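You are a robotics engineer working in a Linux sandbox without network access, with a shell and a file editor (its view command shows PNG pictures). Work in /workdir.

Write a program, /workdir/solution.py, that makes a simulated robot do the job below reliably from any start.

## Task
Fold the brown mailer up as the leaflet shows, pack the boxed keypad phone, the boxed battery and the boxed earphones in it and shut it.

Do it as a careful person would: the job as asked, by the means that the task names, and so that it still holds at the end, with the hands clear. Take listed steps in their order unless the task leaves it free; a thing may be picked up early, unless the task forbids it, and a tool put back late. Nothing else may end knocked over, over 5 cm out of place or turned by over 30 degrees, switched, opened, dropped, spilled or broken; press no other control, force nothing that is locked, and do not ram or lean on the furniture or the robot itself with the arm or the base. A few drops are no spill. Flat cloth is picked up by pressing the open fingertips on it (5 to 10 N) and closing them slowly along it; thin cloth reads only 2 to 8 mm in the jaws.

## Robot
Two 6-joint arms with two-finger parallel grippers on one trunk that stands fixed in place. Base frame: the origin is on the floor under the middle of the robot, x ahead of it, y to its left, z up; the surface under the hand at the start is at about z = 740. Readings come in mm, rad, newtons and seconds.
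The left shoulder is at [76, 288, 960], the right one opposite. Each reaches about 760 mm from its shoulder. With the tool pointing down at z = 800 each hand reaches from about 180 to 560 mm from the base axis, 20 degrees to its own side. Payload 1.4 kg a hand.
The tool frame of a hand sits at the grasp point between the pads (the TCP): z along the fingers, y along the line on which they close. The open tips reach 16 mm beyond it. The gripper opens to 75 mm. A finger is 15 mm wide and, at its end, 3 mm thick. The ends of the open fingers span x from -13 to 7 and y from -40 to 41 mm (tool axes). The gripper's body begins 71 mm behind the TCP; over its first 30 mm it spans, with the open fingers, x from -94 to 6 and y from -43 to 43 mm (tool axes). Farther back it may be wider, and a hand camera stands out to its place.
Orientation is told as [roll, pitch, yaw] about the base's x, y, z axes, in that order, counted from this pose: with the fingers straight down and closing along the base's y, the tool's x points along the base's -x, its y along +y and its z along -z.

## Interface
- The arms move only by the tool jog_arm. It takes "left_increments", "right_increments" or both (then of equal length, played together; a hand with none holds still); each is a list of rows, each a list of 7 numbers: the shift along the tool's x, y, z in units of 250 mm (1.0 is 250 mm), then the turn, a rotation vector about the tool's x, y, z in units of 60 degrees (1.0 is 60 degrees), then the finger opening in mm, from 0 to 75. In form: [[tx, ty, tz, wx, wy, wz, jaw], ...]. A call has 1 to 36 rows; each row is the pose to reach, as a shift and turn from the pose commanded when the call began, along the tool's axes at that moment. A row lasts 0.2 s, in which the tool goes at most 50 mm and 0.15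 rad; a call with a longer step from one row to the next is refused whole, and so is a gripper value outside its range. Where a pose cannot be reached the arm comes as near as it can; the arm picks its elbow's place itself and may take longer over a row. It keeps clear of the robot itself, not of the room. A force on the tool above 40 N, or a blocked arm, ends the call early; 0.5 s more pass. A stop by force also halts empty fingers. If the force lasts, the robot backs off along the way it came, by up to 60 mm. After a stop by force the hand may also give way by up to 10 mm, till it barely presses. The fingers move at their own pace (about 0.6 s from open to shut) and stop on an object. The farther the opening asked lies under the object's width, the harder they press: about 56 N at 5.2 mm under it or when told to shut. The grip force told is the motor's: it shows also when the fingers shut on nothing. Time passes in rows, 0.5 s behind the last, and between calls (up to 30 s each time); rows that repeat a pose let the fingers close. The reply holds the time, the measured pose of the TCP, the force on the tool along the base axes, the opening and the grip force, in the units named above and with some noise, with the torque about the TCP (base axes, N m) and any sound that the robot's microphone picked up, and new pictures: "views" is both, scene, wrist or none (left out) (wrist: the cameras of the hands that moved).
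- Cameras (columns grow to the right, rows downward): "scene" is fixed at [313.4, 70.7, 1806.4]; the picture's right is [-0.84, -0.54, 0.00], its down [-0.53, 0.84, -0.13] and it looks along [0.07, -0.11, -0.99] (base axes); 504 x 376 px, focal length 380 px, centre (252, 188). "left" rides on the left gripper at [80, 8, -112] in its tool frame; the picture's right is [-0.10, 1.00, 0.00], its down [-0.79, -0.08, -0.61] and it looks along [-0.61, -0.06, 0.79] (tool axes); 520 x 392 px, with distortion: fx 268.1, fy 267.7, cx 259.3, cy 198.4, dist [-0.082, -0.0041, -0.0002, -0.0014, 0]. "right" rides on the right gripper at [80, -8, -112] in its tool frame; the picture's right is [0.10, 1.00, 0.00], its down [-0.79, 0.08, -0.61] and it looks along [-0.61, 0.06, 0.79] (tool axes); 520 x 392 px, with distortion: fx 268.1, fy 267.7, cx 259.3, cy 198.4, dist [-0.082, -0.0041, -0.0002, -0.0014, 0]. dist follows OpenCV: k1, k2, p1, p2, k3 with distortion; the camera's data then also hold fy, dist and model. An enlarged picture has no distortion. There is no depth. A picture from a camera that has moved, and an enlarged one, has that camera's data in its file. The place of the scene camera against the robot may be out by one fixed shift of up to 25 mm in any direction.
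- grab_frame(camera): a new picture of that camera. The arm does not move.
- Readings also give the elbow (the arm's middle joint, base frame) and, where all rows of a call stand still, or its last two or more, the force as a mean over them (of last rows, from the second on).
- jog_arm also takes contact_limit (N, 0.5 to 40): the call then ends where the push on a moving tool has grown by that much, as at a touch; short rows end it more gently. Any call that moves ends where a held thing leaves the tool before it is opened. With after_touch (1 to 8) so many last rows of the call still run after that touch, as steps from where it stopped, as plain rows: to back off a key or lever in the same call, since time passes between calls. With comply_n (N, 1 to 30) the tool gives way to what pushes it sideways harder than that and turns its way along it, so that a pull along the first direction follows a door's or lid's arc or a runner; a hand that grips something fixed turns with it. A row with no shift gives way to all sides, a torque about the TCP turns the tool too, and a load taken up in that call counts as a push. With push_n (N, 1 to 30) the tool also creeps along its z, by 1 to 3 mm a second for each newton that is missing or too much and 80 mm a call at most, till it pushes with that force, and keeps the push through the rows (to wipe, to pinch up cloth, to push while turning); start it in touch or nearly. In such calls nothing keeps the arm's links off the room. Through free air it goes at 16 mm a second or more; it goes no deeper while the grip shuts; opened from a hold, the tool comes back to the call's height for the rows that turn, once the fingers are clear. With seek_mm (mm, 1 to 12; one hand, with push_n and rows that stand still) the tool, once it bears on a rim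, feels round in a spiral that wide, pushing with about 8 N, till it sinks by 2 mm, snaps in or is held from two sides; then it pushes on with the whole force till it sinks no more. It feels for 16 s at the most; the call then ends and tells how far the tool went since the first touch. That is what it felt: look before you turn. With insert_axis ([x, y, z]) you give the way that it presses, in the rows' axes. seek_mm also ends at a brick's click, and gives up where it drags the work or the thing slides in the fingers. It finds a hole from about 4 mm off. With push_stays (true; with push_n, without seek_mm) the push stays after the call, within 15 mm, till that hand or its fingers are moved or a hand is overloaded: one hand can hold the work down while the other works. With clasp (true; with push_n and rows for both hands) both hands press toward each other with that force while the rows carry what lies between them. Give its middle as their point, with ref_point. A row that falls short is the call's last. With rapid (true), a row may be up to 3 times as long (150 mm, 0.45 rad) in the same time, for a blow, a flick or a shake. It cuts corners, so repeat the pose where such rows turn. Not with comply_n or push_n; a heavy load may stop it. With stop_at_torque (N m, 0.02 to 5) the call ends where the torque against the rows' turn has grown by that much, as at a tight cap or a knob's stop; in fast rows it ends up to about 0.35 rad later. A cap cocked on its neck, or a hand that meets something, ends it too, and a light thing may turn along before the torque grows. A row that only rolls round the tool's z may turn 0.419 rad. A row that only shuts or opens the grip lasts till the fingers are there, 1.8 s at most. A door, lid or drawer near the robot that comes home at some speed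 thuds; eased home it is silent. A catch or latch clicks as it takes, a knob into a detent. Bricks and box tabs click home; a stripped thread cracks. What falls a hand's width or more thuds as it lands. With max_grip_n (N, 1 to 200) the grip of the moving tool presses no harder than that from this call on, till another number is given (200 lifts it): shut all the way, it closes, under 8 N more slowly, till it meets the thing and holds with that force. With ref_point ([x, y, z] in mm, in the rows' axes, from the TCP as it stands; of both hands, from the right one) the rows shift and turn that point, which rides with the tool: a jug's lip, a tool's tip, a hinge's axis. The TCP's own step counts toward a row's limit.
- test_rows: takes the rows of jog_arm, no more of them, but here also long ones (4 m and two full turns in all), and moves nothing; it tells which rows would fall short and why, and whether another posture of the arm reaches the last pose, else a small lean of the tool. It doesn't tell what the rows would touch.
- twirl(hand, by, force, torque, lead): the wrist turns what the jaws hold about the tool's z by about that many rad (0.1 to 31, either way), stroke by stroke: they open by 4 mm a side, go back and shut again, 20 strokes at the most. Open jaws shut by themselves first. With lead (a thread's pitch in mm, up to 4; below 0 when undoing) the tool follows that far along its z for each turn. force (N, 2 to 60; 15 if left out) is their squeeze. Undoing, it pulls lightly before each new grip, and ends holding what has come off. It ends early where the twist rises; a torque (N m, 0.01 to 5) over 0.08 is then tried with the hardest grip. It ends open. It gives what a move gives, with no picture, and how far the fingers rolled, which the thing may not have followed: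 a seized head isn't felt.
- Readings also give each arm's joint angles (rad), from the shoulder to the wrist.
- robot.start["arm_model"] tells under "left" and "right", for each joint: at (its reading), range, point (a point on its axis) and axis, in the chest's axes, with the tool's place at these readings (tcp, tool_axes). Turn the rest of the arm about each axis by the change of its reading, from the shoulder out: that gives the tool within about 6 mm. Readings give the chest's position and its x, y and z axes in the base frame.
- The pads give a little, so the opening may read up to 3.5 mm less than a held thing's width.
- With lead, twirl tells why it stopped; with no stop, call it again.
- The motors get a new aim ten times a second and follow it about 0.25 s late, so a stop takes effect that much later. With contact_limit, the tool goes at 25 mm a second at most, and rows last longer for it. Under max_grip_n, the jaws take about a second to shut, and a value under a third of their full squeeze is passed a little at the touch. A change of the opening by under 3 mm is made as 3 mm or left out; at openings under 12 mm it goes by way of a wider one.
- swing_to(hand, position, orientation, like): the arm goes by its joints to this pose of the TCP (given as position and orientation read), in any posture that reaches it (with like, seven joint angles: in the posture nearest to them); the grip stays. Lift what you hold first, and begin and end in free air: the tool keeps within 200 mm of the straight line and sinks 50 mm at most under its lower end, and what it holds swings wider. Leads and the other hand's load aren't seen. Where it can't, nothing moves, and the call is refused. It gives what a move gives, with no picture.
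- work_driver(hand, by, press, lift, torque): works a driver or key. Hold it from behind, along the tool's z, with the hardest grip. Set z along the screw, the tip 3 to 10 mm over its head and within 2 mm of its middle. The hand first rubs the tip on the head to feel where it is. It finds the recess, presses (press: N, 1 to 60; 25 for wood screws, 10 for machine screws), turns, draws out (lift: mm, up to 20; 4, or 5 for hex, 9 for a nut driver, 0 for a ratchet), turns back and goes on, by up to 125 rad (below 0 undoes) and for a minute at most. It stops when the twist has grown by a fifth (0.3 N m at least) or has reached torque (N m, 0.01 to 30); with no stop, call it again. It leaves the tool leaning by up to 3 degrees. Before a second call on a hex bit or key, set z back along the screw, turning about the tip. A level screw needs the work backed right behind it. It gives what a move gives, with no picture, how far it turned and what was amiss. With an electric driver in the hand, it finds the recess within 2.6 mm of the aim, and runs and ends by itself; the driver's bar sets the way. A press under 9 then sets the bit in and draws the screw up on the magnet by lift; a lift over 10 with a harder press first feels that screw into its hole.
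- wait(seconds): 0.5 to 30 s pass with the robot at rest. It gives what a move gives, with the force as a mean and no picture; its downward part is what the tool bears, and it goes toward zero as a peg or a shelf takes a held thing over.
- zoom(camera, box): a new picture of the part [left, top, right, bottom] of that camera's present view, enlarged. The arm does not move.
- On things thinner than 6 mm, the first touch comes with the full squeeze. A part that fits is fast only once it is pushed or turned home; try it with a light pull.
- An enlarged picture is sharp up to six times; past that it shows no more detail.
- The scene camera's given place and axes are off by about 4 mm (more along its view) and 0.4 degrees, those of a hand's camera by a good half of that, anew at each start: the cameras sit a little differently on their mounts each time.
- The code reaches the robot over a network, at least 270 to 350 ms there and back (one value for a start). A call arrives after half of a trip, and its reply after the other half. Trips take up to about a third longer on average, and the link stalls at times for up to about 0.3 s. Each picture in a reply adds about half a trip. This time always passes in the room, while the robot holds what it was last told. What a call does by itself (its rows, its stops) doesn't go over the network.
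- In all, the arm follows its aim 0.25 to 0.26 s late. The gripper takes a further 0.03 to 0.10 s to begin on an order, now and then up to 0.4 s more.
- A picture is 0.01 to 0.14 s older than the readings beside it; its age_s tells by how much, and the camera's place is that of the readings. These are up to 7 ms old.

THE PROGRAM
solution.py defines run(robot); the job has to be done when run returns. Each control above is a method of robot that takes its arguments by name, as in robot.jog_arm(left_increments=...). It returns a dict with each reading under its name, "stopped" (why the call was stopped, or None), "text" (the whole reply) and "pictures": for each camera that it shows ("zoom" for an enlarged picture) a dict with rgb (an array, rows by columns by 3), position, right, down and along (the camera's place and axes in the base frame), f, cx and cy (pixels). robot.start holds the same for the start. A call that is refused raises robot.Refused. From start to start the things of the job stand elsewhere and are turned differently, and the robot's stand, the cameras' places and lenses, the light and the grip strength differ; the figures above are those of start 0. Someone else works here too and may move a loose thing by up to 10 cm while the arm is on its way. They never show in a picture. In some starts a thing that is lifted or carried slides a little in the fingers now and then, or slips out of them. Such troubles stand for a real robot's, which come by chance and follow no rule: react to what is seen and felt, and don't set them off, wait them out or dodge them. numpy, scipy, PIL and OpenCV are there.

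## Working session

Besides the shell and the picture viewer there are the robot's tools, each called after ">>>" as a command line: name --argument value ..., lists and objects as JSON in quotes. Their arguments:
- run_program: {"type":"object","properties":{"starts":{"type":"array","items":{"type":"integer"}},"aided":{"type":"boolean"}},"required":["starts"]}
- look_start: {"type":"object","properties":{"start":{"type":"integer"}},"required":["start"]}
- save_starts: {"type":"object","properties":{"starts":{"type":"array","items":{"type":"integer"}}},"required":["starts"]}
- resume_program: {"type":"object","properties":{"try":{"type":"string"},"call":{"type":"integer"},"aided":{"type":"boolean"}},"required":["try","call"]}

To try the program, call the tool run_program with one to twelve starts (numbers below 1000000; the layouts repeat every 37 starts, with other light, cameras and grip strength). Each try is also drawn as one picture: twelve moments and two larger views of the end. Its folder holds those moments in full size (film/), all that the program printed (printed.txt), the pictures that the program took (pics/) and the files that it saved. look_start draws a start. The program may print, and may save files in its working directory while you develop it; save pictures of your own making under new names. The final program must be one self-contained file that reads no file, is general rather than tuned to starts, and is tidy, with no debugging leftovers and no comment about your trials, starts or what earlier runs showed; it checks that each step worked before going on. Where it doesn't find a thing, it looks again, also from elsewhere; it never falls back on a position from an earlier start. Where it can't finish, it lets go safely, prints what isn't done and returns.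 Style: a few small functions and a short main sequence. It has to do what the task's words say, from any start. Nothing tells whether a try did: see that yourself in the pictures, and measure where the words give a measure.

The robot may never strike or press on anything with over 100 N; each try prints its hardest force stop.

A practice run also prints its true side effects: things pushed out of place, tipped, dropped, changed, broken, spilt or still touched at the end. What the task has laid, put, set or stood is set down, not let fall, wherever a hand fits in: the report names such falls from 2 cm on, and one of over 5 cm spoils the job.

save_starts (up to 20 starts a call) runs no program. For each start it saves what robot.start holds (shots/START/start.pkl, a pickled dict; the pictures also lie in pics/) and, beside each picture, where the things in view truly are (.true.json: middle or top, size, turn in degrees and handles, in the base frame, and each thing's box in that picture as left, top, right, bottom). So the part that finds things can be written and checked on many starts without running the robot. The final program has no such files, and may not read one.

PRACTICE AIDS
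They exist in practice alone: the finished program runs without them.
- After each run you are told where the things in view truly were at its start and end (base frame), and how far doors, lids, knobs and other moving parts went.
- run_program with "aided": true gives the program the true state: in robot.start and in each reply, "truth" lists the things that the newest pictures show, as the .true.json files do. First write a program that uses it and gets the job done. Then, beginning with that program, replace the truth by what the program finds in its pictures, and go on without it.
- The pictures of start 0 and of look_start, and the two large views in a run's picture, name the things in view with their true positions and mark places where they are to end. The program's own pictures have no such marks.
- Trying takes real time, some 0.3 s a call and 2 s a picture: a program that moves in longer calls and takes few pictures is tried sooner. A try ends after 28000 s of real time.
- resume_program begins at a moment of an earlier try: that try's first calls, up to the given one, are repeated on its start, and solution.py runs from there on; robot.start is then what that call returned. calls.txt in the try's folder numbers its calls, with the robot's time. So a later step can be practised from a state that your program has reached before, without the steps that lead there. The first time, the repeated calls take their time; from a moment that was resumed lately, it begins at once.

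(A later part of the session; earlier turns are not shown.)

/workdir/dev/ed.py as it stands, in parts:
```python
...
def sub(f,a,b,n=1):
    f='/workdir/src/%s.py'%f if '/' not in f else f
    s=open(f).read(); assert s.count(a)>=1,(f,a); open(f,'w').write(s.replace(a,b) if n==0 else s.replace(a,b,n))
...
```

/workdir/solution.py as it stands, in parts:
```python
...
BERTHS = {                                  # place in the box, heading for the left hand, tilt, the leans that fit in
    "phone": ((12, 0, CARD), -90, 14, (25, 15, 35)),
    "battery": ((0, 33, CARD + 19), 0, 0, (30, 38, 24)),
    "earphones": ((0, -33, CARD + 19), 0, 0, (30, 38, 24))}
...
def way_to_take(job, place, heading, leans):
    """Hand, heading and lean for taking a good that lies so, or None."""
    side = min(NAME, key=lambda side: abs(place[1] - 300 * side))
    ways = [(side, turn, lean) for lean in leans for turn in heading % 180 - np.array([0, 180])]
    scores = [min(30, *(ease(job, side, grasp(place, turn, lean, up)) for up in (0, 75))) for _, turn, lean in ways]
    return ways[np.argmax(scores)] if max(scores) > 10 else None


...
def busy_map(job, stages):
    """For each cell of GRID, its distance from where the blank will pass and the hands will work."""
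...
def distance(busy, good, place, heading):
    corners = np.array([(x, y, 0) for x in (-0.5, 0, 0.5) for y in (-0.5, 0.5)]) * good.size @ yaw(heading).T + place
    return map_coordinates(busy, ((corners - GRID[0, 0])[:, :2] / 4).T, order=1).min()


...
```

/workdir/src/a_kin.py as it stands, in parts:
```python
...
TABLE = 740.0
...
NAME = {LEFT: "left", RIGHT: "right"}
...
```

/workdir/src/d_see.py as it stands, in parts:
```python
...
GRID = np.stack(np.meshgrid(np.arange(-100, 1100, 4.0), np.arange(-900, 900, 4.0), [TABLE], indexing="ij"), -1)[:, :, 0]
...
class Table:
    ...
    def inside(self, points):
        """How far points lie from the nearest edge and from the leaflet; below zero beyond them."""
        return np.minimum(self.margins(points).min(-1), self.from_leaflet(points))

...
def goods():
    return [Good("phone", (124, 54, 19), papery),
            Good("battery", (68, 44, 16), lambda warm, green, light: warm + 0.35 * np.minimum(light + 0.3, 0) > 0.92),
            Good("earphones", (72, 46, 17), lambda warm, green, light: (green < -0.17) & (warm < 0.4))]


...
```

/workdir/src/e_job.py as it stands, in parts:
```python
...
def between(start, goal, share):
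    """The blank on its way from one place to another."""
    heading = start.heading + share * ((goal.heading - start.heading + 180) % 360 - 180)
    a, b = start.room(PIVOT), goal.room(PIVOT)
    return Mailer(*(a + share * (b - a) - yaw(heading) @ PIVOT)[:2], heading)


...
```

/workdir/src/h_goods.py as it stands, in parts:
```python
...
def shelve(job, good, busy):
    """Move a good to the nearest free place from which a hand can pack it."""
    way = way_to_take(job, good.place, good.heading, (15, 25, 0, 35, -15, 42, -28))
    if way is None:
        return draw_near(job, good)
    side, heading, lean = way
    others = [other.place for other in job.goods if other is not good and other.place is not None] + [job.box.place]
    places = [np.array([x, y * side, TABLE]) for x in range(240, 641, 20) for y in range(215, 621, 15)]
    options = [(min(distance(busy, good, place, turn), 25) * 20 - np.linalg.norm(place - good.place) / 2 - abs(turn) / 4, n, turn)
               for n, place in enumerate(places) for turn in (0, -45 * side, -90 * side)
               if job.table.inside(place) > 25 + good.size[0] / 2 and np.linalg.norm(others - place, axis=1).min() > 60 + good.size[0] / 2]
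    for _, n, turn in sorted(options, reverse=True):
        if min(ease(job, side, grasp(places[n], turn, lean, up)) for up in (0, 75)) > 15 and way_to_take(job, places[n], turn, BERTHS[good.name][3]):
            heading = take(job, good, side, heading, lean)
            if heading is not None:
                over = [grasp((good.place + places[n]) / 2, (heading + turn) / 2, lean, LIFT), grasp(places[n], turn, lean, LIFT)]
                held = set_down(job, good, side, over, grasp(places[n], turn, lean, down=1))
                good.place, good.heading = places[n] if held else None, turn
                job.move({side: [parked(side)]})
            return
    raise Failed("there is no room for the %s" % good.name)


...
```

```bash
cd /workdir; cat src/g_sides.py src/i_lid.py; cat dev/harness.py dev/runner.py; cat dev/ed.py
```

```text
# ---------------------------------------------------------------- the double side walls

def rolled(job, side, outer, curl):
    """The mailer with a side's outer wall at an angle and its two further creases curled by so much in all."""
    rim = min(0.7 * curl, 90)
    return job.box.folded({("outer", side): outer, ("rim", side): rim, ("inner", side): curl - rim})


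def lift_side(job, side):
    """Bend a side flap off the table by the friction of one pad on its cut edge."""
    def pad(angle, out=0, push=0, lift=0, z=0.5):
        box = rolled(job, side, angle, min(angle, 20))
        return box.aim(side, (-30, 229 + out, z), (angle / 3, -8 - angle / 3), 0, 56, (0, -push, lift), (1, 28, 16), "inner")
    job.move({side: [pad(0, 8, z=50), pad(0, 8, z=8)]}, 25)
    job.move({side: [pad(0, 8, 0, -1), pad(0, 8, 0, -3), pad(0, 8, 0, -3), pad(0, 3, 1, -2), pad(0, 0, 2, -2)]
              + [pad(0, 0, 7, lift) for lift in np.arange(-2, 1.1, 0.5)]
              + [pad(angle, 0, push, 1.2) for angle, push in ((3, 6), (10, 5), (20, 4), (35, 3), (60, 2.5))]}, 4); note('lifted', side, -side)
    job.move({side: [pad(45, 0, 1, 0.5), pad(30, 3), pad(25, 25)]}, 10)
    job.measure({side: [aside(job, side)]}, {("outer", side): (0, 60), ("rim", side): (0, 15)})


def square_back(job, side):
    """Nudge the back wall upright, till its ears stand on the floor."""
    def finger(angle, push=0, y=122):
        return job.box.folded({BACK: angle}).aim(side, (175, y, -4), (6, -64), -20, 0, (0, 0, push), EDGE, "back")
    rest = job.box.angle[BACK]
    job.move({side: [finger(rest - 10, y=175)]})
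    job.move({side: [finger(rest - 10)]}, 20)
    job.follow({side: [finger(rest + 3, 0.5), finger(99, 1.5)]}, [side], most=3); note('square', side, -side)
    job.move({side: [finger(85), finger(85, y=185)]}, 15); note('off', side)
    job.box.angle[BACK] = 90


ROLL = [                                    # outer wall's angle, curl, finger's lean, jaw, push inward and down, its depth
    (70, 20, -55, 0, 1.2, -0.4, -1.5), (88, 25, -50, 0, 1.7, 0, -1.5), (90, 50, -40, 20, 1.8, 1.5, -1.5),
    (90, 75, -25, 60, 1.2, 2.5, -1.5), (90, 90, -15, 60, 0.8, 2.8, -1.5), (90, 95, -13, 55, 0.8, 2.8, -1.5),
    (90, 105, -8, 51.5, 0.5, 2.7, 0), (90, 120, -3, 47, 0.5, 2.4, 0), (90, 130, 0, 42, 0.5, 2.2, 0),
    (90, 140, 0, 37, 0.3, 1.8, 0), (90, 150, 0, 32, 0, 1.5, 0), (90, 160, 0, 27, 0, 1, 0)]


def roll_side(job, side):
    """Stand the outer wall up and curl the inner one down inside it with one finger.
    A wall that is already curled is stood up by the other finger."""
    def finger(outer, curl, lean, jaw, inward, down, z, y=214):
        aim = rolled(job, side, outer, curl).aim(side, (-22, y, z), (22, lean), 0, jaw, tip=(1, -jaw / 2, 16), on="inner")
        return replace(aim, force=yaw(job.box.heading) @ [0, -inward * side, -down])

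    def behind(outer, push=0, off=0):
        lean = np.interp(outer, [50, 92], [-56, -25])
        return rolled(job, side, outer, curl).aim(side, (-22, 146, -off), (22, lean), 0, 75, (0, 0, push), (1, 37.5, 16), "outer")
    rest, curl = job.box.angle["outer", side], job.box.angle["rim", side] + job.box.angle["inner", side]
    if curl < 40:
        job.move({side: shifted(job, side, finger(rest, 10, -45, 0, 0, 0, -18, 250), (0, 0, 45), (0, 0, 0))})
        job.move({side: [finger(rest, 10, -51, 0, 0, 0, -18)]}, 12); note('under', side)
        rows = [(rest + 15, 15, -53, 0, 0.7, -0.8, -6)] + ROLL
    else:
        job.move({side: shifted(job, side, behind(rest, off=12), (0, 60, 60), (0, 25, 15), (0, 0, 0))}, 20); note('again', side)
        job.follow({side: [behind(angle, 1.5) for angle in np.linspace(rest, 92, 4)]}, [side], step=15, most=5); note('stood', side)
        rows = [row for row in ROLL if row[1] >= min(curl - 10, 105)]
    for row in rows:
        job.follow({side: [finger(*row)]}, [side], step=15, most=5, slack=4 + (row[1] < 100))
        if row[1] in (25, 75, 90, 105, 130, 160) or curl > 40: note('%d %d' % row[:2], side)


def pinch(job, side, jaw, down=0.5, z=22):
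    return job.box.aim(side, (-21, 101 - max(jaw, 11) / 2, z), (22, 0), 0, jaw, (0, 0, -down))


def ease_in(job, side):
    """The jaws cannot open slowly, so the soft wrist wedges the double wall between them and eases off as they press down."""
    def wedge(force, down):
        about = yaw(job.box.heading) @ [side, 0, 0]
        aim = job.box.aim(side, (-21, 90.2, 20), (22, 0), 0, 13, (0, 0, -down), (1, -6.5, 16))
        return replace(aim, R=rot(about * np.radians(4 + 0.116 * force)) @ aim.R, torque=45 * force * about)
    for force in (16, 24, 32, 40):
        job.move({side: [wedge(force - 4, 0.15 * force)] + [wedge(force, 0.15 * force)] * 2}); note('wedge%d' % force, side)
        if job.arms[side].squeeze > 24 or job.arms.clicks >= 2:
            break
    job.move({side: [wedge(less, 11) for less in np.arange(force, 11, -3)]}); note('ease12', side)
    job.move({side: [wedge(less, 11) for less in np.arange(11, 3, -1.5)]}); note('ease4', side)
    job.move({side: [wedge(less, 11) for less in np.arange(3, -9, -1.5)]}); note('ease-8', side)


def slide_in(job, side):
    """Pinch the double wall hard, slacken the grip and slide down."""
    job.move({side: [pinch(job, side, 0)] * 5}); note('hard', side)
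    job.move({side: [pinch(job, side, 0, 2)] * 5}, max_grip_n=8); note('shut', side)
    job.move({side: [pinch(job, side, 0, 18)] * 3}); note('slid', side)


def lock_side(job, side):
    """Pinch the double wall, so that the inner foot slides out to the slots, and work its tabs into them."""
    job.move({side: [pinch(job, side, 20)] * 2 + [pinch(job, side, 14)] * 3}); note('14', side)
    for work in (ease_in, slide_in, ease_in):
        if job.arms.clicks >= 2:
            break
        job.move({side: [pinch(job, side, 14)] * 2 + [pinch(job, side, 7)] * 4}); note('7', side)
        job.move({side: [pinch(job, side, 13)] * 3}); note('13', side)
        work(job, side)
        eased = pinch(job, side, job.arms[side].aim.jaw, 2, job.box.local(side, job.arms[side].tip())[2] + 2)
        job.move({side: [eased] * 2}); note('eased', side)
        job.move({side: [replace(eased, jaw=14)] * 3}, max_grip_n=200); note('caged', side)
    job.move({side: [pinch(job, side, 20)] * 3 + [pinch(job, side, 20, 0, 90)]}); note('up', side)
    job.box.angle.update({("outer", side): 90, ("rim", side): 50, ("inner", side): 63, BACK: 87, FRONT: 88})


def press_rim(job, side):
    """Press the double wall down by its rim."""
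    def rim(z, down=0):
        return job.box.aim(side, (-12, 81, z), (22, -52), 0, 0, (0, 0, -down))
    job.move({side: [gate(job, side, 0), rim(90)]})
    job.move({side: [rim(73), rim(66, 1), rim(65, 14), rim(65, 14), rim(65, 14)]}, 10); note('on', side)
    job.move({side: [rim(67), rim(95), gate(job, side, 0)]})


def fold_side(job, side):
    """Raise a side's outer wall and roll its inner wall over the ears, till both tabs have clicked into the floor."""
    outer, rim, inner = (("outer", side), ("rim", side), ("inner", side))
    angle = job.box.angle
    survey(job, {outer: (0, 92)})
    if angle[outer] > 76:
        angle.update({outer: 90, rim: 80, inner: 99})
        press_rim(job, side)
        if job.arms.clicks >= 2:
            return True
        hold_front(job, -side)
        job.move({side: [gate(job, side, 0)] + [replace(pinch(job, side, 20, 0, z), jaw=36) for z in (90, 22)]}, 20); note('astride', side)
    else:
        if angle[outer] + angle[inner] > 10:
            survey(job, {outer: (0, 75), rim: (0, 60), inner: (0, 75)})
        job.arms.clicks = 0
        hold_front(job, -side)
        square_back(job, side)
        for _ in range(4):
            if angle[outer] < 15:
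                lift_side(job, side)
        if angle[outer] < 15:
            raise Failed("the side flap does not come off the table")
        roll_side(job, side)
    lock_side(job, side)
    let_go(job, -side)


# ---------------------------------------------------------------- the lid

OVER_GOODS = 48
TUCK_STROKE = [(-25, 15, -42, -30), (10, 10, -42, -28), (45, 10, -40, -30), (90, 20, -30, -40), (142, 30, -28, -60)]
WING_STROKE = [(0, 5, -56, 30), (60, 10, -53, 30), (100, 28, -52, 30), (135, 42, -50, 35), (182, 52, -44, 40)]


def fetch(job):
    """Draw the packed box back to the near work place."""
    hold_front(job, RIGHT, OVER_GOODS)
    let_go(job, RIGHT)


def fold_tuck(job):
    """One hand pinches the lid and presses the box down by it; the other bends the tuck flap over."""
    def grip(jaw, out=0, down=0):
        aim = job.box.aim(RIGHT, (190 + out, 70 + out, 1.5), (0, -45), 90, jaw, on="lid", roll=90 - job.box.angle[BACK] - job.box.angle[LID])
        return replace(aim, force=-down * UP)
    survey(job, {LID: (-25, 40), TUCK: (0, 100)}, above)
    if astray(job.box, job.near):
        return fetch(job)
    turning = job.box.aim(RIGHT, (20, 200, 200), (10, -40), 45, 50)
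    job.move({RIGHT: [turning, grip(50, 65)]})
    job.move({RIGHT: [grip(50)] * 2 + [grip(0)] * 5 + [grip(0, 0, 9)]}, 20); note('grip', RIGHT)
    if job.arms[RIGHT].width < 0.8:
        raise Failed("the fingers have missed the lid")
    reached = bend(job, LEFT, TUCK, (278, 5), TUCK_STROKE, 3.5); note('bent', RIGHT)
    job.move({RIGHT: [grip(0)] * 2 + [grip(40)] * 4 + [grip(40, 65), turning]}, 25)
    survey(job, {LID: (-25, 40), TUCK: (0, 100)}, above)
    return job.box.angle[TUCK] > (62 if reached else 76)


def fold_wing(job, side):
    wing = "wing", side
    survey(job, {LID: (-10, 40), wing: (0, 100)}, above)
    if job.box.angle[wing] > 75:
        return True
    hold_front(job, -side, OVER_GOODS)
    bend(job, side, wing, (168, 125), WING_STROKE, 1.5, 15)
    let_go(job, -side)


def tuck_in(job):
    """Take the corner of lid and tuck flap between the fingertips, so that the flap passes inside the front wall,
    lower it, and press the lid home with the rear fingertip. The other hand stands behind the box as a stop."""
    def cage(lid, tuck, push=0, along=0, slack=0):
        box = job.box.folded({LID: lid, TUCK: tuck})
        x, lean, roll = read([(0, 274, -52, 2), (40, 274, -38, -3), (61, 273, -30, -21), (74, 268, -28, -28)], lid)
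        depth = box.local(LEFT, box.aim(LEFT, (x, 0, 0), on="tuck").point, "lid")[2]
        jaw = min(depth / sincos(lid + roll)[1] + slack, 75)
        return box.aim(LEFT, (x, -15, 0), (0, lean), -90, jaw, (along, 0, push), (4, -jaw / 2, 16), "tuck", roll)

    def press(lid, down):
        return job.box.folded({LID: lid}).aim(LEFT, (192, -15, 0), (0, -25), -90, 70, (0, 0, down), (4, 35, 16), "lid", -8)

    def stop(x, y, z, down=0):
        return job.box.aim(RIGHT, (x, y, z), (-3, -53), 0, 0, (0, 0, -down), EDGE)
    lid, tuck = job.box.angle[LID], job.box.angle[TUCK]
    behind = [job.box.aim(RIGHT, (45, 180, 120), (18, -50)), stop(80, 110, 40), stop(75, 25, 22)]
    job.move({RIGHT: behind})
    job.follow({RIGHT: [stop(64, 20, 12)]}, [RIGHT], step=15, most=2, slack=2.5); note('stop', RIGHT)
    job.move({RIGHT: [stop(64, 20, 2, 1), stop(64, 20, 2, 11)]}, 6, steady=True); note('stop', RIGHT)
    if lid < 64:
        job.move({LEFT: shifted(job, LEFT, cage(lid, tuck, slack=14), (0, 100, 50), (0, 0, 25), (0, 0, 6))}, 25); note('over', LEFT)
        if not job.follow({LEFT: [cage(lid, 95, 2, 0, 6), cage(lid, 108, 3, 0.5)]}, [LEFT], step=12, most=7):
            raise Failed("the fingers do not get round the tuck flap")
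        for angle in (10, 25, 40, 52, 62, 74):
            if angle > lid:
                job.follow({LEFT: [cage(angle, 113, 2.8, 2.5)]}, [LEFT], step=12, most=7); note('%d' % angle, LEFT, RIGHT)
    else:
        job.move({LEFT: shifted(job, LEFT, press(lid, 0), (0, 100, 60), (0, 0, 25))}, 25)
    job.move({LEFT: [press(76, 5)]}, 10); note('open', LEFT)
    job.move({LEFT: [press(84, 6), press(92, 8), press(92, 8)]}, 8); note('pressed', LEFT)
    job.move({LEFT: rise(job, LEFT, 70) + [replace(above(job, LEFT), jaw=70)], RIGHT: [stop(66, 20, 6)] + behind[::-1]}); note('up', LEFT)
    job.box.angle.update({LID: 90, TUCK: 90})


def shut(job):
    survey(job, {LID: (-10, 92), TUCK: (40, 110)}, above)
    if job.box.angle[LID] < 25 and astray(job.box, job.near):
        return fetch(job)
    if job.box.angle[LID] < 80:
        tuck_in(job)
    survey(job, {LID: (10, 92), TUCK: (40, 110)})
    return job.box.angle[LID] > 80


# ======== practice harness
import pickle, sys, os
np.set_printoptions(precision=2,suppress=True,linewidth=200)
def say(*a): open('notes.txt','a').write(' '.join(map(str,a))+'\n')
def fmt(v,d=0): return '('+' '.join('%.*f'%(d,x) for x in v)+')'
import time, traceback
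T0=time.time()
def why(e): return str(e)+' @'+' '.join('%s:%d'%(f.name,f.lineno) for f in traceback.extract_tb(e.__traceback__)[1:]) 
class Spy:
    def __init__(s,r,n=0): s._r=r; s.n=n; s.start=r.start; s.last=r.start; s.Refused=r.Refused; s.log=[]; s.pics=[]
    def __getattr__(s,k):
        def call(**a):
            if time.time()-T0>globals().get('LIMIT',5000): raise SystemExit
            r=s.last=getattr(s._r,k)(**a); s.n+=1
            for key in r:
                if 'reach' in key or 'sound' in key or 'heard' in key: say('  !',s.n,key[:22],str(r[key])[:110])
            if r.get('stopped'): say('  STOP',s.n,r['stopped'][:100])
            s.log.append({**{x:r[x] for x in r if x!='pictures'},'n':s.n})
            if r.get('pictures'): pickle.dump({**r,'n':s.n},open('p%04d.pkl'%s.n,'wb'))
            return r
        return call
TN={'front wall':'front','back wall':'back','lid':'lid','tuck flap':'tuck','front ear':'front ear','back ear':'back ear','outer wall':'outer','wall top':'rim','inner wall':'inner','lid wing':'wing'}
def true_angles(r):
    out={}
    for t in r.get('truth') or []:
        if 'now' in t:
            w=t['name'].split()[2:]; s={'left':1,'right':-1}.get(w[0],0); out[TN[' '.join(w[abs(s):])],s]=t['now']
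    return out
def true_pose(r):
    for t in r.get('truth') or []:
        if t['name']=='brown mailer': return np.array([*t['centre'][:2],TABLE]),(t['yaw']+270)%360-180,t['tilt']
def short(k): return ''.join(w[0] for w in k[0].split())+{0:k[0][1:3],1:'L',-1:'R'}[k[1]]
G={'seen':{}}
def note(tag,*sides,sync=False):
    if 'box' not in G: return
    r=G['spy'].last; arms,box=G['arms'],G['box']; T=true_angles(r); P=true_pose(r)
    ch=' '.join('%s=%g'%(short(k),v) for k,v in T.items() if abs(v-G['seen'].get(k,0))>.9); G['seen'].update(T)
    m='' if not P or fmt(P[0][:2])+str(P[1:])==G.get('pose') else 'M%s h%d t%d'%(fmt(P[0][:2]),P[1],P[2])
    if P: G['pose']=fmt(P[0][:2])+str(P[1:])
    say(G['spy'].n,tag,*['%s%s F%s%s'%(NAME[s][0],fmt(box.local(s,arms[s].tip())),fmt(yaw(-box.heading)@arms[s].force()*[1,s,1],1),' w%.1f g%.0f'%(arms[s].width,arms[s].squeeze) if arms[s].aim.jaw or arms[s].width>1 else '') for s in sides],m,ch)
    if sync and P: box.place,box.heading=P[:2]; box.angle.update(T)
_search=Sight.search
def _s2(self,views,folds,*a):
    n=_search(self,views,folds,*a); T=true_angles(G['spy'].last); b=self.box; P=true_pose(G['spy'].last)
    say(G['spy'].n,' see',n,fmt(b.place[:2],1),'%.1f'%b.heading,'/%s %d'%(fmt(P[0][:2]),P[1]) if P else '',' '.join('%s=%.1f/%s'%(short(f),b.angle[f],T.get(f)) for f in folds)); return n
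Sight.search=_s2
def checkpoint(name):
    say('   real %.0f'%(time.time()-T0))
    j=G['job']; a=j.arms; d={k:v for k,v in vars(j).items() if k not in('robot','arms','box','sight','scene','table','goods')}; d.update({k:vars(d[k]) for k in('flat','middle','far','near')}); d['_t']=vars(j.table); d['_g']=[(g.place,g.heading) for g in j.goods]
    pickle.dump(dict(n=G['spy'].n,arms={s:dict(command=a[s].command,error=a[s].error,aim=vars(a[s].aim)) for s in NAME},box=vars(j.box),sight=(j.sight.state,j.sight.doubt),scene=j.scene.lens,rest=d),open('ck_%s.pkl'%name,'wb')); say('== checkpoint',name,G['spy'].n,'t=%.0f'%G['spy'].last.get('time',0))
def begin(robot,resume=None):
    spy=G['spy']=Spy(robot)
    if resume:
        import glob
        d=pickle.load(open(glob.glob('/workdir/runs/%s*/ck_%s.pkl'%resume)[0],'rb')); spy.n=d['n']
        j=Job.__new__(Job); j.robot=spy; j.arms=arms=Arms(spy); j.box=Mailer(0,0,0); vars(j.box).update(d['box']); j.scene=View(d['scene']); j.sight=Sight(arms,j.box); j.sight.state,j.sight.doubt=d['sight']; vars(j).update(d['rest'])
        j.goods=goods()
        for k in('flat','middle','far','near'):
            m=Mailer(0,0,0); vars(m).update(d['rest'][k]); setattr(j,k,m)
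        if '_t' in d['rest']:
            j.table=Table.__new__(Table); vars(j.table).update(j._t)
            for g,v in zip(j.goods,j._g): g.place,g.heading=v
        else: j.table=Table(j.scene)
        for s in NAME: vars(arms[s]).update(d['arms'][s]); arms[s].aim=Aim(**d['arms'][s]['aim'])
    else: j=Job(spy)
    G.update(job=j,arms=j.arms,box=j.box); return j
def end():
    pickle.dump(G['spy'].log,open('log.pkl','wb'))
def variant(side): return int(abs(G['spy'].start['left_position'][0])*10+(side>0))%3

def run(robot):
    job=begin(robot,RESUME)
    try: main(job)
    except SystemExit: print('aborted')
    except Failed as e: print('FAILED',e,G['spy'].n); say('FAILED',e)
    finally: end()
import re
def sub(f,a,b,n=1):
    f='/workdir/src/%s.py'%f if '/' not in f else f
    s=open(f).read(); assert s.count(a)>=1,(f,a); open(f,'w').write(s.replace(a,b) if n==0 else s.replace(a,b,n))
def fn(f,name,new):
    f='/workdir/src/%s.py'%f if '/' not in f else f
    s=open(f).read(); m=re.search(r'^def %s\(.*?(?=^\S|\Z)'%name,s,re.S|re.M); assert m,name
    tail='\n\n\n' if m.end()<len(s) else '\n'
    open(f,'w').write(s[:m.start()]+(new.strip('\n')+tail if new else '')+s[m.end():])
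A,B,C,D,J,F,G,H,I,M='a_kin b_arm c_box d_see e_job f_fold g_sides h_goods i_lid j_main'.split()
```

```bash
cd /workdir; cat dry; cat dev/x31.py; time ./dry x31 "ks=[25,21,32,33]" 2>&1 | tail -50
```

```text
#!/usr/bin/env python
import sys; sys.path.insert(0,'/workdir/dev')
from dry import *
checkpoint=lambda n:None
true_angles=lambda r:{}
import builtins,dry as _d; _d.checkpoint=checkpoint
exec(compile(open('/workdir/dev/%s.py'%sys.argv[1]).read(),'x','exec'))
o=dict(a.split('=') for a in sys.argv[2:])
box=Mailer(*eval(o.get('at','440,18,-3.9')))
box.angle.update(globals().get('ASSUME',{}))
arms=DryArms(box)
PEAK={}; CAMS=[]
def EXPECT(s,f,r):
    if s.box.angle[f]>75: return s.box.angle[f]
    pk=max([a[2][f] for a in s.arms.all]); return max(np.interp(pk,[0,8,14,37,64,125,160,172],[0,0,3,14,26,66,86,92]),0) if pk>s.box.angle[f] else s.box.angle[f]
class DrySight:
    def __getattr__(s,k): return lambda *a,**k:300
class DryJob(Job):
    def __init__(s): s.arms=arms; s.box=box; s.sight=DrySight(); s.scene=None
    def look(s,ways): s.move(ways); return 500
    def move(s,ways,step=40,**k): s.arms.move(ways,step)
    def follow(s,ways,*a,**k): s.arms.move(ways,9); return True
    def measure(s,ways,folds): s.move(ways); s.box.angle.update({f:EXPECT(s,f,r) for f,r in folds.items()}); s.arms.state=dict(s.box.angle); CAMS.extend(camview(s.box,k,w[-1]) for k,w in ways.items() if 'cam' in o)
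    def overview(s,*a): return None
    def views(s,ways): s.move(ways); CAMS.extend(camview(s.box,k,w[-1]) for k,w in list(ways.items())[:1] if 'cam' in o); return [None]
job=DryJob()
def fake_goods(job,k):
    import pickle,json
    job.find_table(View(pickle.load(open(f'/workdir/shots/{k}/start.pkl','rb'))['pictures']['scene'])); job.goods=goods()
    T={t['name'].split()[-1]:t for t in json.load(open(f'/workdir/shots/{k}/pics/000_scene.true.json'))['things']}
    for g in job.goods: g.place=np.r_[T[g.name]['centre'][:2],TABLE]; g.heading=T[g.name]['yaw']; g.misfit=0
    def seen(job,g,v,h=0):
        job.arms[1].width=job.arms[-1].width=g.size[1]-2
        if h: g.place=job.box.place.copy()
        return True
    _d.seen_in=seen
    return T
if 'PRE' in globals(): PRE(job)
globals()[o.get('f','main')](job)
for k,rec,_ in arms.out:
    if rec: print(k,*[t for v,t in rec.values()])
print('rows',arms.rowcount,'aims',len(arms.all))
if 'show' in o: arms.show(eval(o['show']+','),**({'views':eval(o['views'])} if 'views' in o else {}),scale=float(o.get('scale',.8)))
if 'cam' in o: mont(CAMS,'/workdir/dev/a.png',4)
import json
def main(job):
    for k in eval(o.get('ks','range(37)')):
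        T=fake_goods(job,k); b=job.box; m=T['mailer']; b.place=np.r_[m['centre'][:2],TABLE]; b.heading=(m['yaw']+270)%360-180
        if k==3: job.table.leaflet=(6,np.array([700,-30,740.]))
        log=[]; t=job.table
        stages=[between(b,job.flat,s) for s in np.linspace(0,1,13)]
        busy=busy_map(job,stages)
        def take(job,good,side,heading,lean): log.append('take %s%d/%d'%('LR'[side<0],heading,lean)); return heading
        def set_down(job,good,side,way,final): log.append('->%s'%fmt(final.point[:2])); return True
        _d.take=take; _d.set_down=set_down; job.move=lambda *a,**k:None
        dn=draw_near
        def draw(job,g): 
            side = min(NAME, key=lambda side: abs(g.place[1] - 300 * side)); A=[]
            job.move=lambda w,*a,**k:A.extend(w[side]); dn(job,g); log.append('DRAW %s e%.0f'%(fmt(g.place[:2]),min(ease(job,side,a) for a in A[1:-1]))); job.move=lambda *a,**k:None
        _d.draw_near=draw
        try:
            for g in job.goods*4:
                if distance(busy,g,g.place,g.heading)<8: log.append('|'+g.name[0]+fmt(g.place[:2])); shelve(job,g,busy)
            for g in job.goods:
                for _ in range(4):
                    if way_to_take(job,g.place,g.heading,BERTHS[g.name][3]) is None: log.append('|late '+g.name[0]+fmt(g.place[:2])); shelve(job,g,busy_map(job,[job.near]))
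        except Failed as e: log.append('FAIL '+str(e))
        S=[]
        def drag(job,st,sp): S.append('%.0f'%min(t.from_leaflet(s.room(OUTLINE)).min() for s in st)+'/%.0f'%max(np.linalg.norm(s.room(sp[q])[:2]-[60,300*q]) for s in st for q in NAME)); b.place,b.heading=st[-1].place,st[-1].heading
        _d.drag=drag; _d.find_again=lambda j:None
        l0=t.from_leaflet(b.room(OUTLINE)).min()
        try: place_blank(job,job.flat)
        except Failed as e: S.append('FAIL '+str(e))
        print(k,fmt(job.flat.place[:2]),'leaf %.0f'%l0,S,*log,flush=True)
        _d.draw_near=dn
25 (455 -148) leaf 80 ['80/606', '147/556'] |p(667 -74) DRAW (628 -155) e76 |p(628 -155) take R-38/42 ->(620 -215) |p(620 -215) take R0/25 ->(620 -215) |p(620 -215) take R0/25 ->(620 -215) |late b(143 -520) take R-139/15 ->(260 -485)
21 (400 20) leaf 33 ['22/448', '39/429'] |p(354 382) take L-57/15 ->(360 410) |b(586 -216) take R-38/25 ->(620 -245)
32 (400 20) leaf 74 ['74/463', '83/435'] |p(367 417) take L48/15 ->(360 410) |e(594 -212) take R-43/25 ->(620 -245)
33 (400 20) leaf 77 ['35/471'] |b(660 -146) take R35/42 ->(640 -215)
rows 0 aims 0
real	0m4.084s
user	0m4.067s
sys	0m0.214s
```

```bash
cd /workdir; ls shots/25/pics; cat > /tmp/m25.py <<'E'
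import sys; sys.path.insert(0,'/workdir/dev')
E
cat > dev/x32.py <<'E'
def main(job):
    k=int(o['k']); T=fake_goods(job,k); b=job.box; m=T['mailer']; b.place=np.r_[m['centre'][:2],TABLE]; b.heading=(m['yaw']+270)%360-180
    stages=[between(b,job.flat,s) for s in np.linspace(0,1,13)]
    busy=busy_map(job,stages); t=job.table
    im=np.zeros(GRID.shape[:2]+(3,),np.uint8)
    im[t.inside(GRID)>0]=(120,120,120); im[busy==0]+=np.uint8([0,0,100])
    g=job.goods[int(o.get('g',0))]
    def px(p): return int((p[1]+900)/4),int((p[0]+100)/4)
    for side in NAME:
      for x in range(200,700,20):
        for y in range(100,700,15):
            p=np.array([x,y*side,TABLE]); ok=0
            for turn in (0,-45*side,-90*side,45*side):
                if t.inside(p)>25+g.size[0]/2 and distance(busy,g,p,turn)>8 and way_to_take(job,p,turn,BERTHS[g.name][3]): ok=1
            if ok: cv2.circle(im,px(p),1,(0,255,0),-1)
    for h in job.goods: cv2.circle(im,px(h.place),5,(255,255,0),1)
    im=cv2.resize(im[::-1,::-1],None,fx=2,fy=2,interpolation=0); cv2.imwrite('/workdir/dev/a.png',im)
E
./dry x32 k=25 | tail -3
```

```text
000_left.json
000_left.png
000_left.true.json
000_right.json
000_right.png
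000_right.true.json
000_scene.json
000_scene.png
000_scene.true.json
rows 0 aims 0
```

View /workdir/dev/a.png

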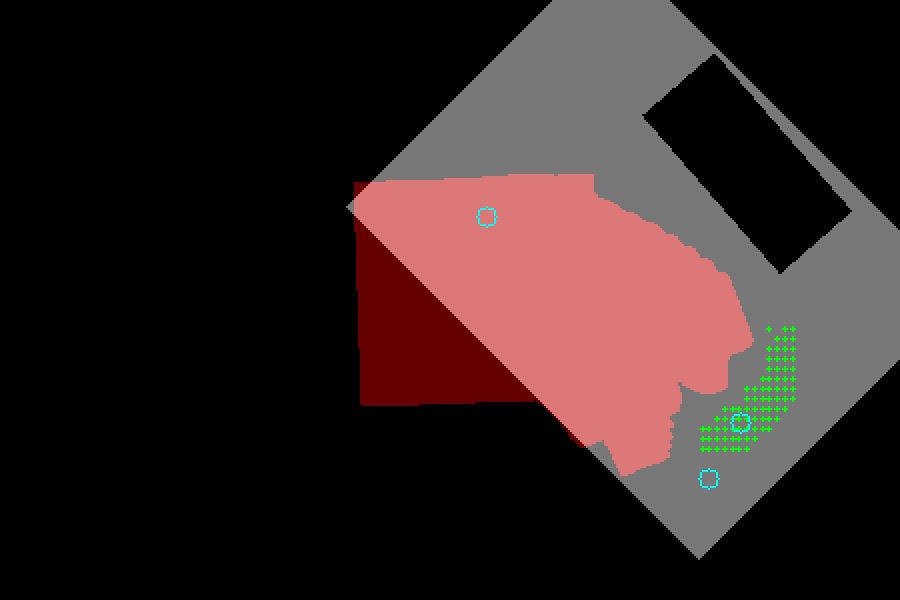

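View /workdir/shots/25/pics/000_scene.png

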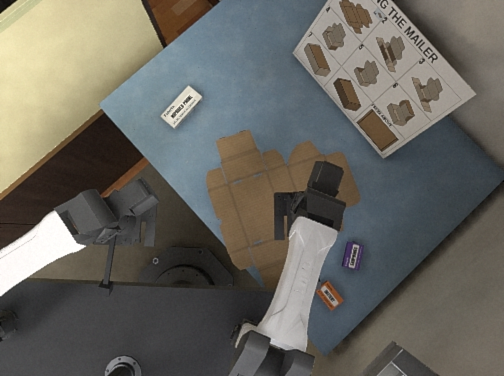

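```bash
cd /workdir/dev; cat > /tmp/e.py <<'E'
from ed import *
sub(H,"for y in range(215, 621, 15)]","for y in range(215, 696, 15)]")
E
PYTHONPATH=. python /tmp/e.py; cd ..; time ./dry x31 "ks=range(37)" 2>&1 | cut -c1-260
```

```text
0 (400 -10) leaf 58 ['31/464', '48/494', '73/449'] |p(357 338) take L-62/0 ->(360 365) |e(305 -235) take R-24/0 ->(340 -350)
1 (400 20) leaf 70 ['32/468', '28/398'] |b(425 -171) take R-40/15 ->(460 -305) |e(296 -182) take R12/0 ->(340 -320)
2 (360 20) leaf 9 ['6/443', '3/463', '3/360'] |late e(254 -331) take R8/-28 ->(260 -335)
3 (400 18) leaf 141 ['69/464', '23/467', '-3/398'] |p(340 376) take L57/15 ->(340 410) |b(298 -237) take R-3/0 ->(340 -320) |e(544 -175) take R-64/15 ->(540 -305)
4 (325 20) leaf 57 ['7/449', '9/454', '-1/379'] |p(386 368) take L-7/15 ->(380 410) |b(284 -298) take R-64/15 ->(300 -335) |e(416 -293) take R92/15 ->(420 -305)
5 (390 8) leaf 99 ['3/395'] |p(289 370) take L-56/15 ->(320 395) |b(356 -301) take R-72/15 ->(360 -320) |e(270 -254) take R86/15 ->(260 -335)
6 (395 18) leaf 60 ['-4/473'] |b(288 -248) take R72/15 ->(340 -320) |e(431 -211) take R69/15 ->(440 -320) |late p(283 392) take L17/-15 ->(320 410)
7 (400 20) leaf 128 ['49/363'] |p(426 388) take L98/15 ->(420 410) |b(370 -238) take R-9/15 ->(380 -320) |e(557 -141) DRAW (502 -212) e65 |e(502 -212) take R109/15 ->(500 -305)
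8 (400 5) leaf 90 ['89/440'] |p(662 327) DRAW (572 322) e60 |b(402 -280) take R17/15 ->(400 -335) |p(572 322) take L-50/15 ->(580 395)
9 (400 2) leaf 165 ['105/465', '48/463', '30/393'] |p(486 363) take L77/15 ->(480 395) |b(366 -229) take R-14/15 ->(360 -335)
10 (400 5) leaf 23 ['23/394'] |p(359 304) take L-42/15 ->(360 395)
11 (400 20) leaf 127 ['94/436', '80/477', '71/398'] |p(504 367) take L-35/15 ->(500 410) |b(416 -261) take R79/15 ->(420 -320) |late e(632 -224) take R127/-28 ->(560 -320)
12 (400 20) leaf 20 ['20/401'] |p(392 409) take L-31/15 ->(400 410) |b(447 -202) take R6/15 ->(460 -305)
13 (400 11) leaf 130 ['38/403'] |p(477 375) take L84/15 ->(480 410) |e(544 -226) take R91/15 ->(440 -335)
14 (400 -5) leaf 33 ['32/449'] |p(370 388) take L108/15 ->(380 395) |b(566 -305) take R0/15 ->(560 -335) |e(605 -218) DRAW (528 -264) e91 |e(528 -264) take R90/15 ->(460 -335)
15 (400 -5) leaf 105 ['48/439', '21/474', '5/392'] |p(298 322) take L80/15 ->(320 380) |b(301 -325) take R-66/15 ->(340 -350) |e(445 -323) take R-9/15 ->(440 -350)
16 (385 5) leaf 29 ['3/406'] |p(452 376) take L75/15 ->(460 395) |b(343 -290) take R-64/15 ->(340 -335) |e(459 -213) take R16/15 ->(460 -320)
17 (400 -10) leaf 2 ['2/448'] |p(332 307) take L-65/15 ->(320 365) |b(231 -201) DRAW (309 -245) e41 |b(309 -245) take R95/15 ->(260 -350)
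18 (400 2) leaf 52 ['52/457'] |p(435 355) take L96/15 ->(440 395) |b(427 -272) take R80/15 ->(420 -335)
19 (424 -2) leaf 129 ['109/487', '115/424'] |b(544 -319) take R-55/15 ->(540 -335) |late e(699 -279) DRAW (610 -290) e83 |late e(610 -290) DRAW (520 -302) e82
20 (400 20) leaf 19 ['19/485', '33/450'] |p(294 328) take L110/15 ->(320 410) |b(263 -208) take R63/0 ->(280 -335)
21 (400 20) leaf 33 ['22/448', '39/429'] |p(354 382) take L-57/15 ->(360 410) |b(586 -216) take R-38/25 ->(620 -245)
22 (380 -10) leaf 86 ['54/474', '2/447'] |p(347 306) take L-50/15 ->(340 365)
23 (435 -93) leaf 112 ['112/495', '122/494', '137/486'] |p(713 -169) DRAW (646 -229) e35 |p(646 -229) take R-18/35 ->(560 -440) |late b(143 -497) take R-4/-28 ->(240 -470)
24 (335 20) leaf 18 ['1/338'] |p(407 358) take L-51/15 ->(400 410) |b(344 -275) take R-46/15 ->(340 -320)
25 (455 -148) leaf 80 ['80/606', '147/556'] |p(667 -74) DRAW (628 -155) e76 |p(628 -155) take R-38/42 ->(420 -665) |late b(143 -520) take R-139/15 ->(260 -485)
26 (400 2) leaf 13 ['13/375'] |p(380 378) take L-12/15 ->(380 395) |b(430 -277) take R-48/15 ->(440 -335) |late e(615 -252) DRAW (529 -280) e74
27 (442 -114) leaf 105 ['96/548', '129/499'] |p(625 -26) take R44/42 ->(440 -545) |e(226 -310) take R-33/-28 ->(300 -530)
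28 (400 20) leaf 110 ['45/461'] |b(350 -181) take R91/15 ->(520 -305)
29 (400 8) leaf 122 ['33/386'] |p(584 281) DRAW (497 304) e129 |e(507 -222) take R70/15 ->(500 -320) |p(497 304) take L95/15 ->(500 395)
30 (400 -10) leaf 125 ['125/386'] |p(569 327) take L-49/15 ->(560 380)
31 (400 11) leaf 84 ['83/474'] |p(383 388) take L117/15 ->(380 395)
32 (400 20) leaf 74 ['74/463', '83/435'] |p(367 417) take L48/15 ->(360 410) |e(594 -212) take R-43/25 ->(620 -245)
33 (400 20) leaf 77 ['35/471'] |b(660 -146) take R35/42 ->(640 -215)
34 (340 20) leaf 93 ['3/426'] |b(212 -262) take R-58/-28 ->(260 -335) |e(372 -238) take R110/15 ->(400 -305) |late p(284 423) take L21/-15 ->(320 425)
35 (395 2) leaf 41 ['4/389'] |p(321 362) take L105/15 ->(320 380) |b(526 -316) take R-74/15 ->(520 -320)
36 (400 20) leaf 87 ['68/448'] |b(447 -255) take R17/15 ->(460 -305) |e(293 -211) take R91/15 ->(340 -320)
rows 0 aims 0
real	0m30.095s
user	0m30.002s
sys	0m0.244s
```

```bash
cd /workdir; ./mk full && tail -25 solution.py | head -15; cp solution.py dev/solution_068.py; rm -rf dev/src_068; cp -r src dev/src_068
```

```text
        for s in NAME: vars(arms[s]).update(d['arms'][s]); arms[s].aim=Aim(**d['arms'][s]['aim'])
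    else: j=Job(spy)
    G.update(job=j,arms=j.arms,box=j.box); return j
def end():
    pickle.dump(G['spy'].log,open('log.pkl','wb'))
def variant(side): return int(abs(G['spy'].start['left_position'][0])*10+(side>0))%3

def main(job):
    for n,(name,*step) in enumerate(STEPS):
        if FIRST<=n<=LAST:
            say('##',n,name)
            if not achieve(job,*step):
                withdraw(job); raise Failed(name)
            checkpoint('s%d'%n)
    print('DONE')
```

>>> run_program --starts '[41,24,34,2,44,93,48,43,49,23,25,27]' --aided true

```text
start 41: the program ran to its end; ended at 1160 s after 575 calls; force stops 5, the hardest at 52 N; side effects: none; picture: runs/068_start41/film.png
truly, at the start (base frame, mm): brown mailer middle [405.0, 55.0, 741.0], turned 123.0 degrees; boxed keypad phone middle [386.0, 368.0, 749.0], turned -7.0 degrees; brown mailer inside top [401.0, 52.0, 743.0], turned 123.0 degrees; boxed battery middle [284.0, -298.0, 748.0], turned -64.0 degrees; boxed earphones middle [416.0, -293.0, 748.0], turned 92.0 degrees; brown mailer left lid wing middle [313.0, -136.0, 741.0], turned to 0.0 degrees (shut 90.0, open 0.0); brown mailer right outer wall middle [334.0, 164.0, 741.0], turned to -0.0 degrees (shut 90.0, open 0.0); brown mailer right wall top middle [315.0, 193.0, 741.0], turned to 0.0 degrees (shut 90.0, open 0.0); brown mailer right inner wall middle [297.0, 222.0, 741.0], turned to 0.0 degrees (shut 90.0, open 0.0); brown mailer right front ear middle [414.0, 205.0, 741.0], turned to -0.0 degrees (shut 90.0, open 0.0); brown mailer left back ear middle [396.0, -96.0, 741.0], turned to 0.0 degrees (shut 90.0, open 0.0); brown mailer lid middle [254.0, -43.0, 741.0], turned to -0.0 degrees (shut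 90.0, open 0.0); brown mailer right back ear middle [264.0, 108.0, 741.0], turned to 0.0 degrees (shut 90.0, open 0.0); brown mailer back wall middle [329.0, 5.0, 741.0], turned to -0.0 degrees (shut 90.0, open 0.0); brown mailer tuck flap middle [182.0, -89.0, 741.0], turned to -0.0 degrees (shut 90.0, open 0.0); brown mailer front wall middle [480.0, 104.0, 741.0], turned to 0.0 degrees (shut 90.0, open 0.0)
truly, at the end (base frame, mm): brown mailer middle [422.0, 20.0, 741.0], turned -89.0 degrees; boxed keypad phone middle [433.0, 28.0, 752.0], turned -89.0 degrees; brown mailer inside top [426.0, 20.0, 743.0], turned -89.0 degrees; boxed battery middle [305.0, -337.0, 748.0], turned 45.0 degrees; boxed earphones middle [421.0, -305.0, 748.0], turned 0.0 degrees; brown mailer left wall top middle [421.0, 115.0, 805.0], turned to 86.1 degrees (shut 90.0, open 0.0); brown mailer left lid wing middle [480.0, 131.0, 863.0], turned to 1.2 degrees (shut 90.0, open 0.0); brown mailer left outer wall middle [421.0, 118.0, 773.0], turned to 89.6 degrees (shut 90.0, open 0.0); brown mailer left inner wall middle [421.0, 111.0, 774.0], turned to 93.3 degrees (shut 90.0, open 0.0); brown mailer right wall top middle [424.0, -75.0, 804.0], turned to 93.4 degrees (shut 90.0, open 0.0); brown mailer right lid wing middle [483.0, -90.0, 863.0], turned to 1.2 degrees (shut 90.0, open 0.0); brown mailer right outer wall middle [424.0, -79.0, 773.0], turned to 89.6 degrees (shut 90.0, open 0.0); brown mailer right inner wall middle [423.0, -72.0, 773.0], turned to 85.9 degrees (shut 90.0, open 0.0); brown mailer front wall middle [363.0, 19.0, 773.0], turned to 89.2 degrees (shut 90.0, open 0.0); brown mailer tuck flap middle [482.0, 21.0, 947.0], turned to 0.1 degrees (shut 90.0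, open 0.0); brown mailer lid middle [482.0, 21.0, 862.0], turned to 0.5 degrees (shut 90.0, open 0.0)
truly, parts that move: brown mailer left lid wing turns from 90 (shut) to 0 (open) degrees: 0 at the start, 0 to 10.2 on the way, 1.2 at the end; brown mailer right outer wall turns from 90 (shut) to 0 (open) degrees: -0 at the start, -0.3 to 90.4 on the way, 89.6 at the end; brown mailer right wall top turns from 90 (shut) to 0 (open) degrees: 0 at the start, -0.4 to 99.4 on the way, 93.4 at the end; brown mailer right inner wall turns from 90 (shut) to 0 (open) degrees: 0 at the start, 0 to 98.4 on the way, 85.9 at the end; brown mailer right front ear turns from 90 (shut) to 0 (open) degrees: -0 at the start, -71.1 to 153.1 on the way, 89.5 at the end; brown mailer left back ear turns from 90 (shut) to 0 (open) degrees: 0 at the start, -40.7 to 151.2 on the way, 89.5 at the end; brown mailer lid turns from 90 (shut) to 0 (open) degrees: -0 at the start, -0.5 to 9.7 on the way, 0.5 at the end; brown mailer right back ear turns from 90 (shut) to 0 (open) degrees: 0 at the start, -40.7 to 154.4 on the way, 89.5 at the end
Trouble: an arm met something unforeseen
Trouble: an arm met something unforeseen
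Trouble: an arm met something unforeseen
Trouble: an arm met something unforeseen
Trouble: an arm met something unforeseen
FAILED packing the battery 575

start 24: the program ran to its end; ended at 1207 s after 580 calls; force stops 0; side effects: none; picture: runs/068_start24/film.png
truly, at the start (base frame, mm): brown mailer middle [339.0, 36.0, 741.0], turned -74.0 degrees; boxed keypad phone middle [407.0, 358.0, 749.0], turned -51.0 degrees; brown mailer inside top [343.0, 37.0, 743.0], turned -74.0 degrees; boxed battery middle [344.0, -275.0, 748.0], turned 134.0 degrees; boxed earphones middle [469.0, -312.0, 748.0], turned -137.0 degrees; brown mailer right front ear middle [288.0, -106.0, 741.0], turned to -0.0 degrees (shut 90.0, open 0.0); brown mailer left outer wall middle [303.0, 161.0, 741.0], turned to -0.0 degrees (shut 90.0, open 0.0); brown mailer left wall top middle [293.0, 194.0, 741.0], turned to 0.0 degrees (shut 90.0, open 0.0); brown mailer right wall top middle [386.0, -122.0, 741.0], turned to 0.0 degrees (shut 90.0, open 0.0); brown mailer right outer wall middle [376.0, -89.0, 741.0], turned to -0.0 degrees (shut 90.0, open 0.0); brown mailer right inner wall middle [395.0, -155.0, 741.0], turned to 0.0 degrees (shut 90.0, open 0.0); brown mailer left front ear middle [220.0, 127.0, 741.0], turned to -0.0 degrees (shut 90.0, open 0.0); brown mailer left inner wall middle [283.0, 227.0, 741.0], turned to 0.0 degrees (shut 90.0, open 0.0); brown mailer left back ear middle [391.0, 177.0, 741.0], turned to 0.0 degrees (shut 90.0, open 0.0); brown mailer front wall middle [253.0, 10.0, 741.0], turned to 0.0 degrees (shut 90.0, open 0.0); brown mailer back wall middle [426.0, 61.0, 741.0], turned to -0.0 degrees (shut 90.0, open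 0.0)
truly, at the end (base frame, mm): brown mailer middle [420.0, 22.0, 741.0], turned -88.0 degrees; boxed keypad phone middle [399.0, 406.0, 749.0], turned -1.0 degrees; brown mailer inside top [424.0, 22.0, 743.0], turned -88.0 degrees; boxed battery middle [344.0, -322.0, 748.0], turned 180.0 degrees; boxed earphones middle [469.0, -312.0, 748.0], turned -137.0 degrees; brown mailer left wall top middle [417.0, 117.0, 805.0], turned to 88.9 degrees (shut 90.0, open 0.0); brown mailer left lid wing middle [475.0, 134.0, 863.0], turned to 1.1 degrees (shut 90.0, open 0.0); brown mailer left outer wall middle [417.0, 120.0, 773.0], turned to 89.6 degrees (shut 90.0, open 0.0); brown mailer left inner wall middle [417.0, 113.0, 774.0], turned to 90.5 degrees (shut 90.0, open 0.0); brown mailer right wall top middle [423.0, -73.0, 804.0], turned to 90.5 degrees (shut 90.0, open 0.0); brown mailer right lid wing middle [482.0, -87.0, 863.0], turned to 1.1 degrees (shut 90.0, open 0.0); brown mailer right outer wall middle [424.0, -77.0, 773.0], turned to 89.6 degrees (shut 90.0, open 0.0); brown mailer right inner wall middle [423.0, -69.0, 773.0], turned to 88.8 degrees (shut 90.0, open 0.0); brown mailer front wall middle [361.0, 20.0, 773.0], turned to 90.0 degrees (shut 90.0, open 0.0); brown mailer tuck flap middle [479.0, 24.0, 947.0], turned to -0.0 degrees (shut 90.0, open 0.0); brown mailer lid middle [479.0, 24.0, 862.0], turned to 1.2 degrees (shut 90.0, open 0.0)
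truly, parts that move: brown mailer right front ear turns from 90 (shut) to 0 (open) degrees: -0 at the start, -72.7 to 155.5 on the way, 89.5 at the end; brown mailer left outer wall turns from 90 (shut) to 0 (open) degrees: -0 at the start, -8.3 to 90.4 on the way, 89.6 at the end; brown mailer left wall top turns from 90 (shut) to 0 (open) degrees: 0 at the start, -0.1 to 98.7 on the way, 88.9 at the end; brown mailer right wall top turns from 90 (shut) to 0 (open) degrees: 0 at the start, -0.4 to 99.6 on the way, 90.5 at the end; brown mailer right outer wall turns from 90 (shut) to 0 (open) degrees: -0 at the start, -0.8 to 90.4 on the way, 89.6 at the end; brown mailer right inner wall turns from 90 (shut) to 0 (open) degrees: 0 at the start, 0 to 111.5 on the way, 88.8 at the end; brown mailer left front ear turns from 90 (shut) to 0 (open) degrees: -0 at the start, -72.7 to 152.6 on the way, 89.5 at the end; brown mailer left inner wall turns from 90 (shut) to 0 (open) degrees: 0 at the start, 0 to 111.8 on the way, 90.5 at the end
FAILED packing the phone 580

start 34: the program ran to its end; ended at 1305 s after 624 calls; force stops 0; side effects: none; picture: runs/068_start34/film.png
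truly, at the start (base frame, mm): brown mailer middle [245.0, 31.0, 741.0], turned -106.0 degrees; boxed keypad phone middle [284.0, 423.0, 749.0], turned -159.0 degrees; brown mailer inside top [249.0, 30.0, 743.0], turned -106.0 degrees; boxed battery middle [212.0, -262.0, 748.0], turned -58.0 degrees; boxed earphones middle [372.0, -238.0, 748.0], turned -70.0 degrees; brown mailer right back ear middle [298.0, -110.0, 741.0], turned to 0.0 degrees (shut 90.0, open 0.0); brown mailer left back ear middle [365.0, 123.0, 741.0], turned to 0.0 degrees (shut 90.0, open 0.0); brown mailer left wall top middle [291.0, 190.0, 741.0], turned to 0.0 degrees (shut 90.0, open 0.0); brown mailer right lid wing middle [388.0, -124.0, 741.0], turned to 0.0 degrees (shut 90.0, open 0.0); brown mailer left outer wall middle [281.0, 156.0, 741.0], turned to -0.0 degrees (shut 90.0, open 0.0); brown mailer left inner wall middle [300.0, 223.0, 741.0], turned to 0.0 degrees (shut 90.0, open 0.0); brown mailer right outer wall middle [210.0, -94.0, 741.0], turned to -0.0 degrees (shut 90.0, open 0.0); brown mailer right wall top middle [200.0, -127.0, 741.0], turned to 0.0 degrees (shut 90.0, open 0.0); brown mailer left lid wing middle [449.0, 88.0, 741.0], turned to 0.0 degrees (shut 90.0, open 0.0); brown mailer right inner wall middle [191.0, -160.0, 741.0], turned to 0.0 degrees (shut 90.0, open 0.0); brown mailer back wall middle [333.0, 6.0, 741.0], turned to -0.0 degrees (shut 90.0, open 0.0)
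truly, at the end (base frame, mm): brown mailer middle [412.0, 22.0, 741.0], turned -90.0 degrees; boxed keypad phone middle [423.0, 30.0, 752.0], turned -90.0 degrees; brown mailer inside top [416.0, 22.0, 743.0], turned -90.0 degrees; boxed battery middle [407.0, 51.0, 770.0], turned 180.0 degrees; boxed earphones middle [409.0, -13.0, 770.0], turned 180.0 degrees; brown mailer left wall top middle [413.0, 117.0, 804.0], turned to 91.4 degrees (shut 90.0, open 0.0); brown mailer right wall top middle [411.0, -73.0, 805.0], turned to 90.3 degrees (shut 90.0, open 0.0); brown mailer left outer wall middle [413.0, 120.0, 773.0], turned to 89.6 degrees (shut 90.0, open 0.0); brown mailer right outer wall middle [411.0, -77.0, 773.0], turned to 89.6 degrees (shut 90.0, open 0.0); brown mailer left lid wing middle [413.0, 109.0, 779.0], turned to 89.0 degrees (shut 90.0, open 0.0); brown mailer left front ear middle [380.0, 117.0, 772.0], turned to 89.5 degrees (shut 90.0, open 0.0); brown mailer left inner wall middle [413.0, 113.0, 773.0], turned to 87.9 degrees (shut 90.0, open 0.0); brown mailer right lid wing middle [412.0, -66.0, 779.0], turned to 89.0 degrees (shut 90.0, open 0.0); brown mailer right inner wall middle [411.0, -70.0, 773.0], turned to 89.0 degrees (shut 90.0, open 0.0); brown mailer right front ear middle [378.0, -73.0, 772.0], turned to 89.5 degrees (shut 90.0, open 0.0); brown mailer left back ear middle [445.0, 117.0, 771.0], turned to 89.5 degrees (shut 90.0, open 0.0)
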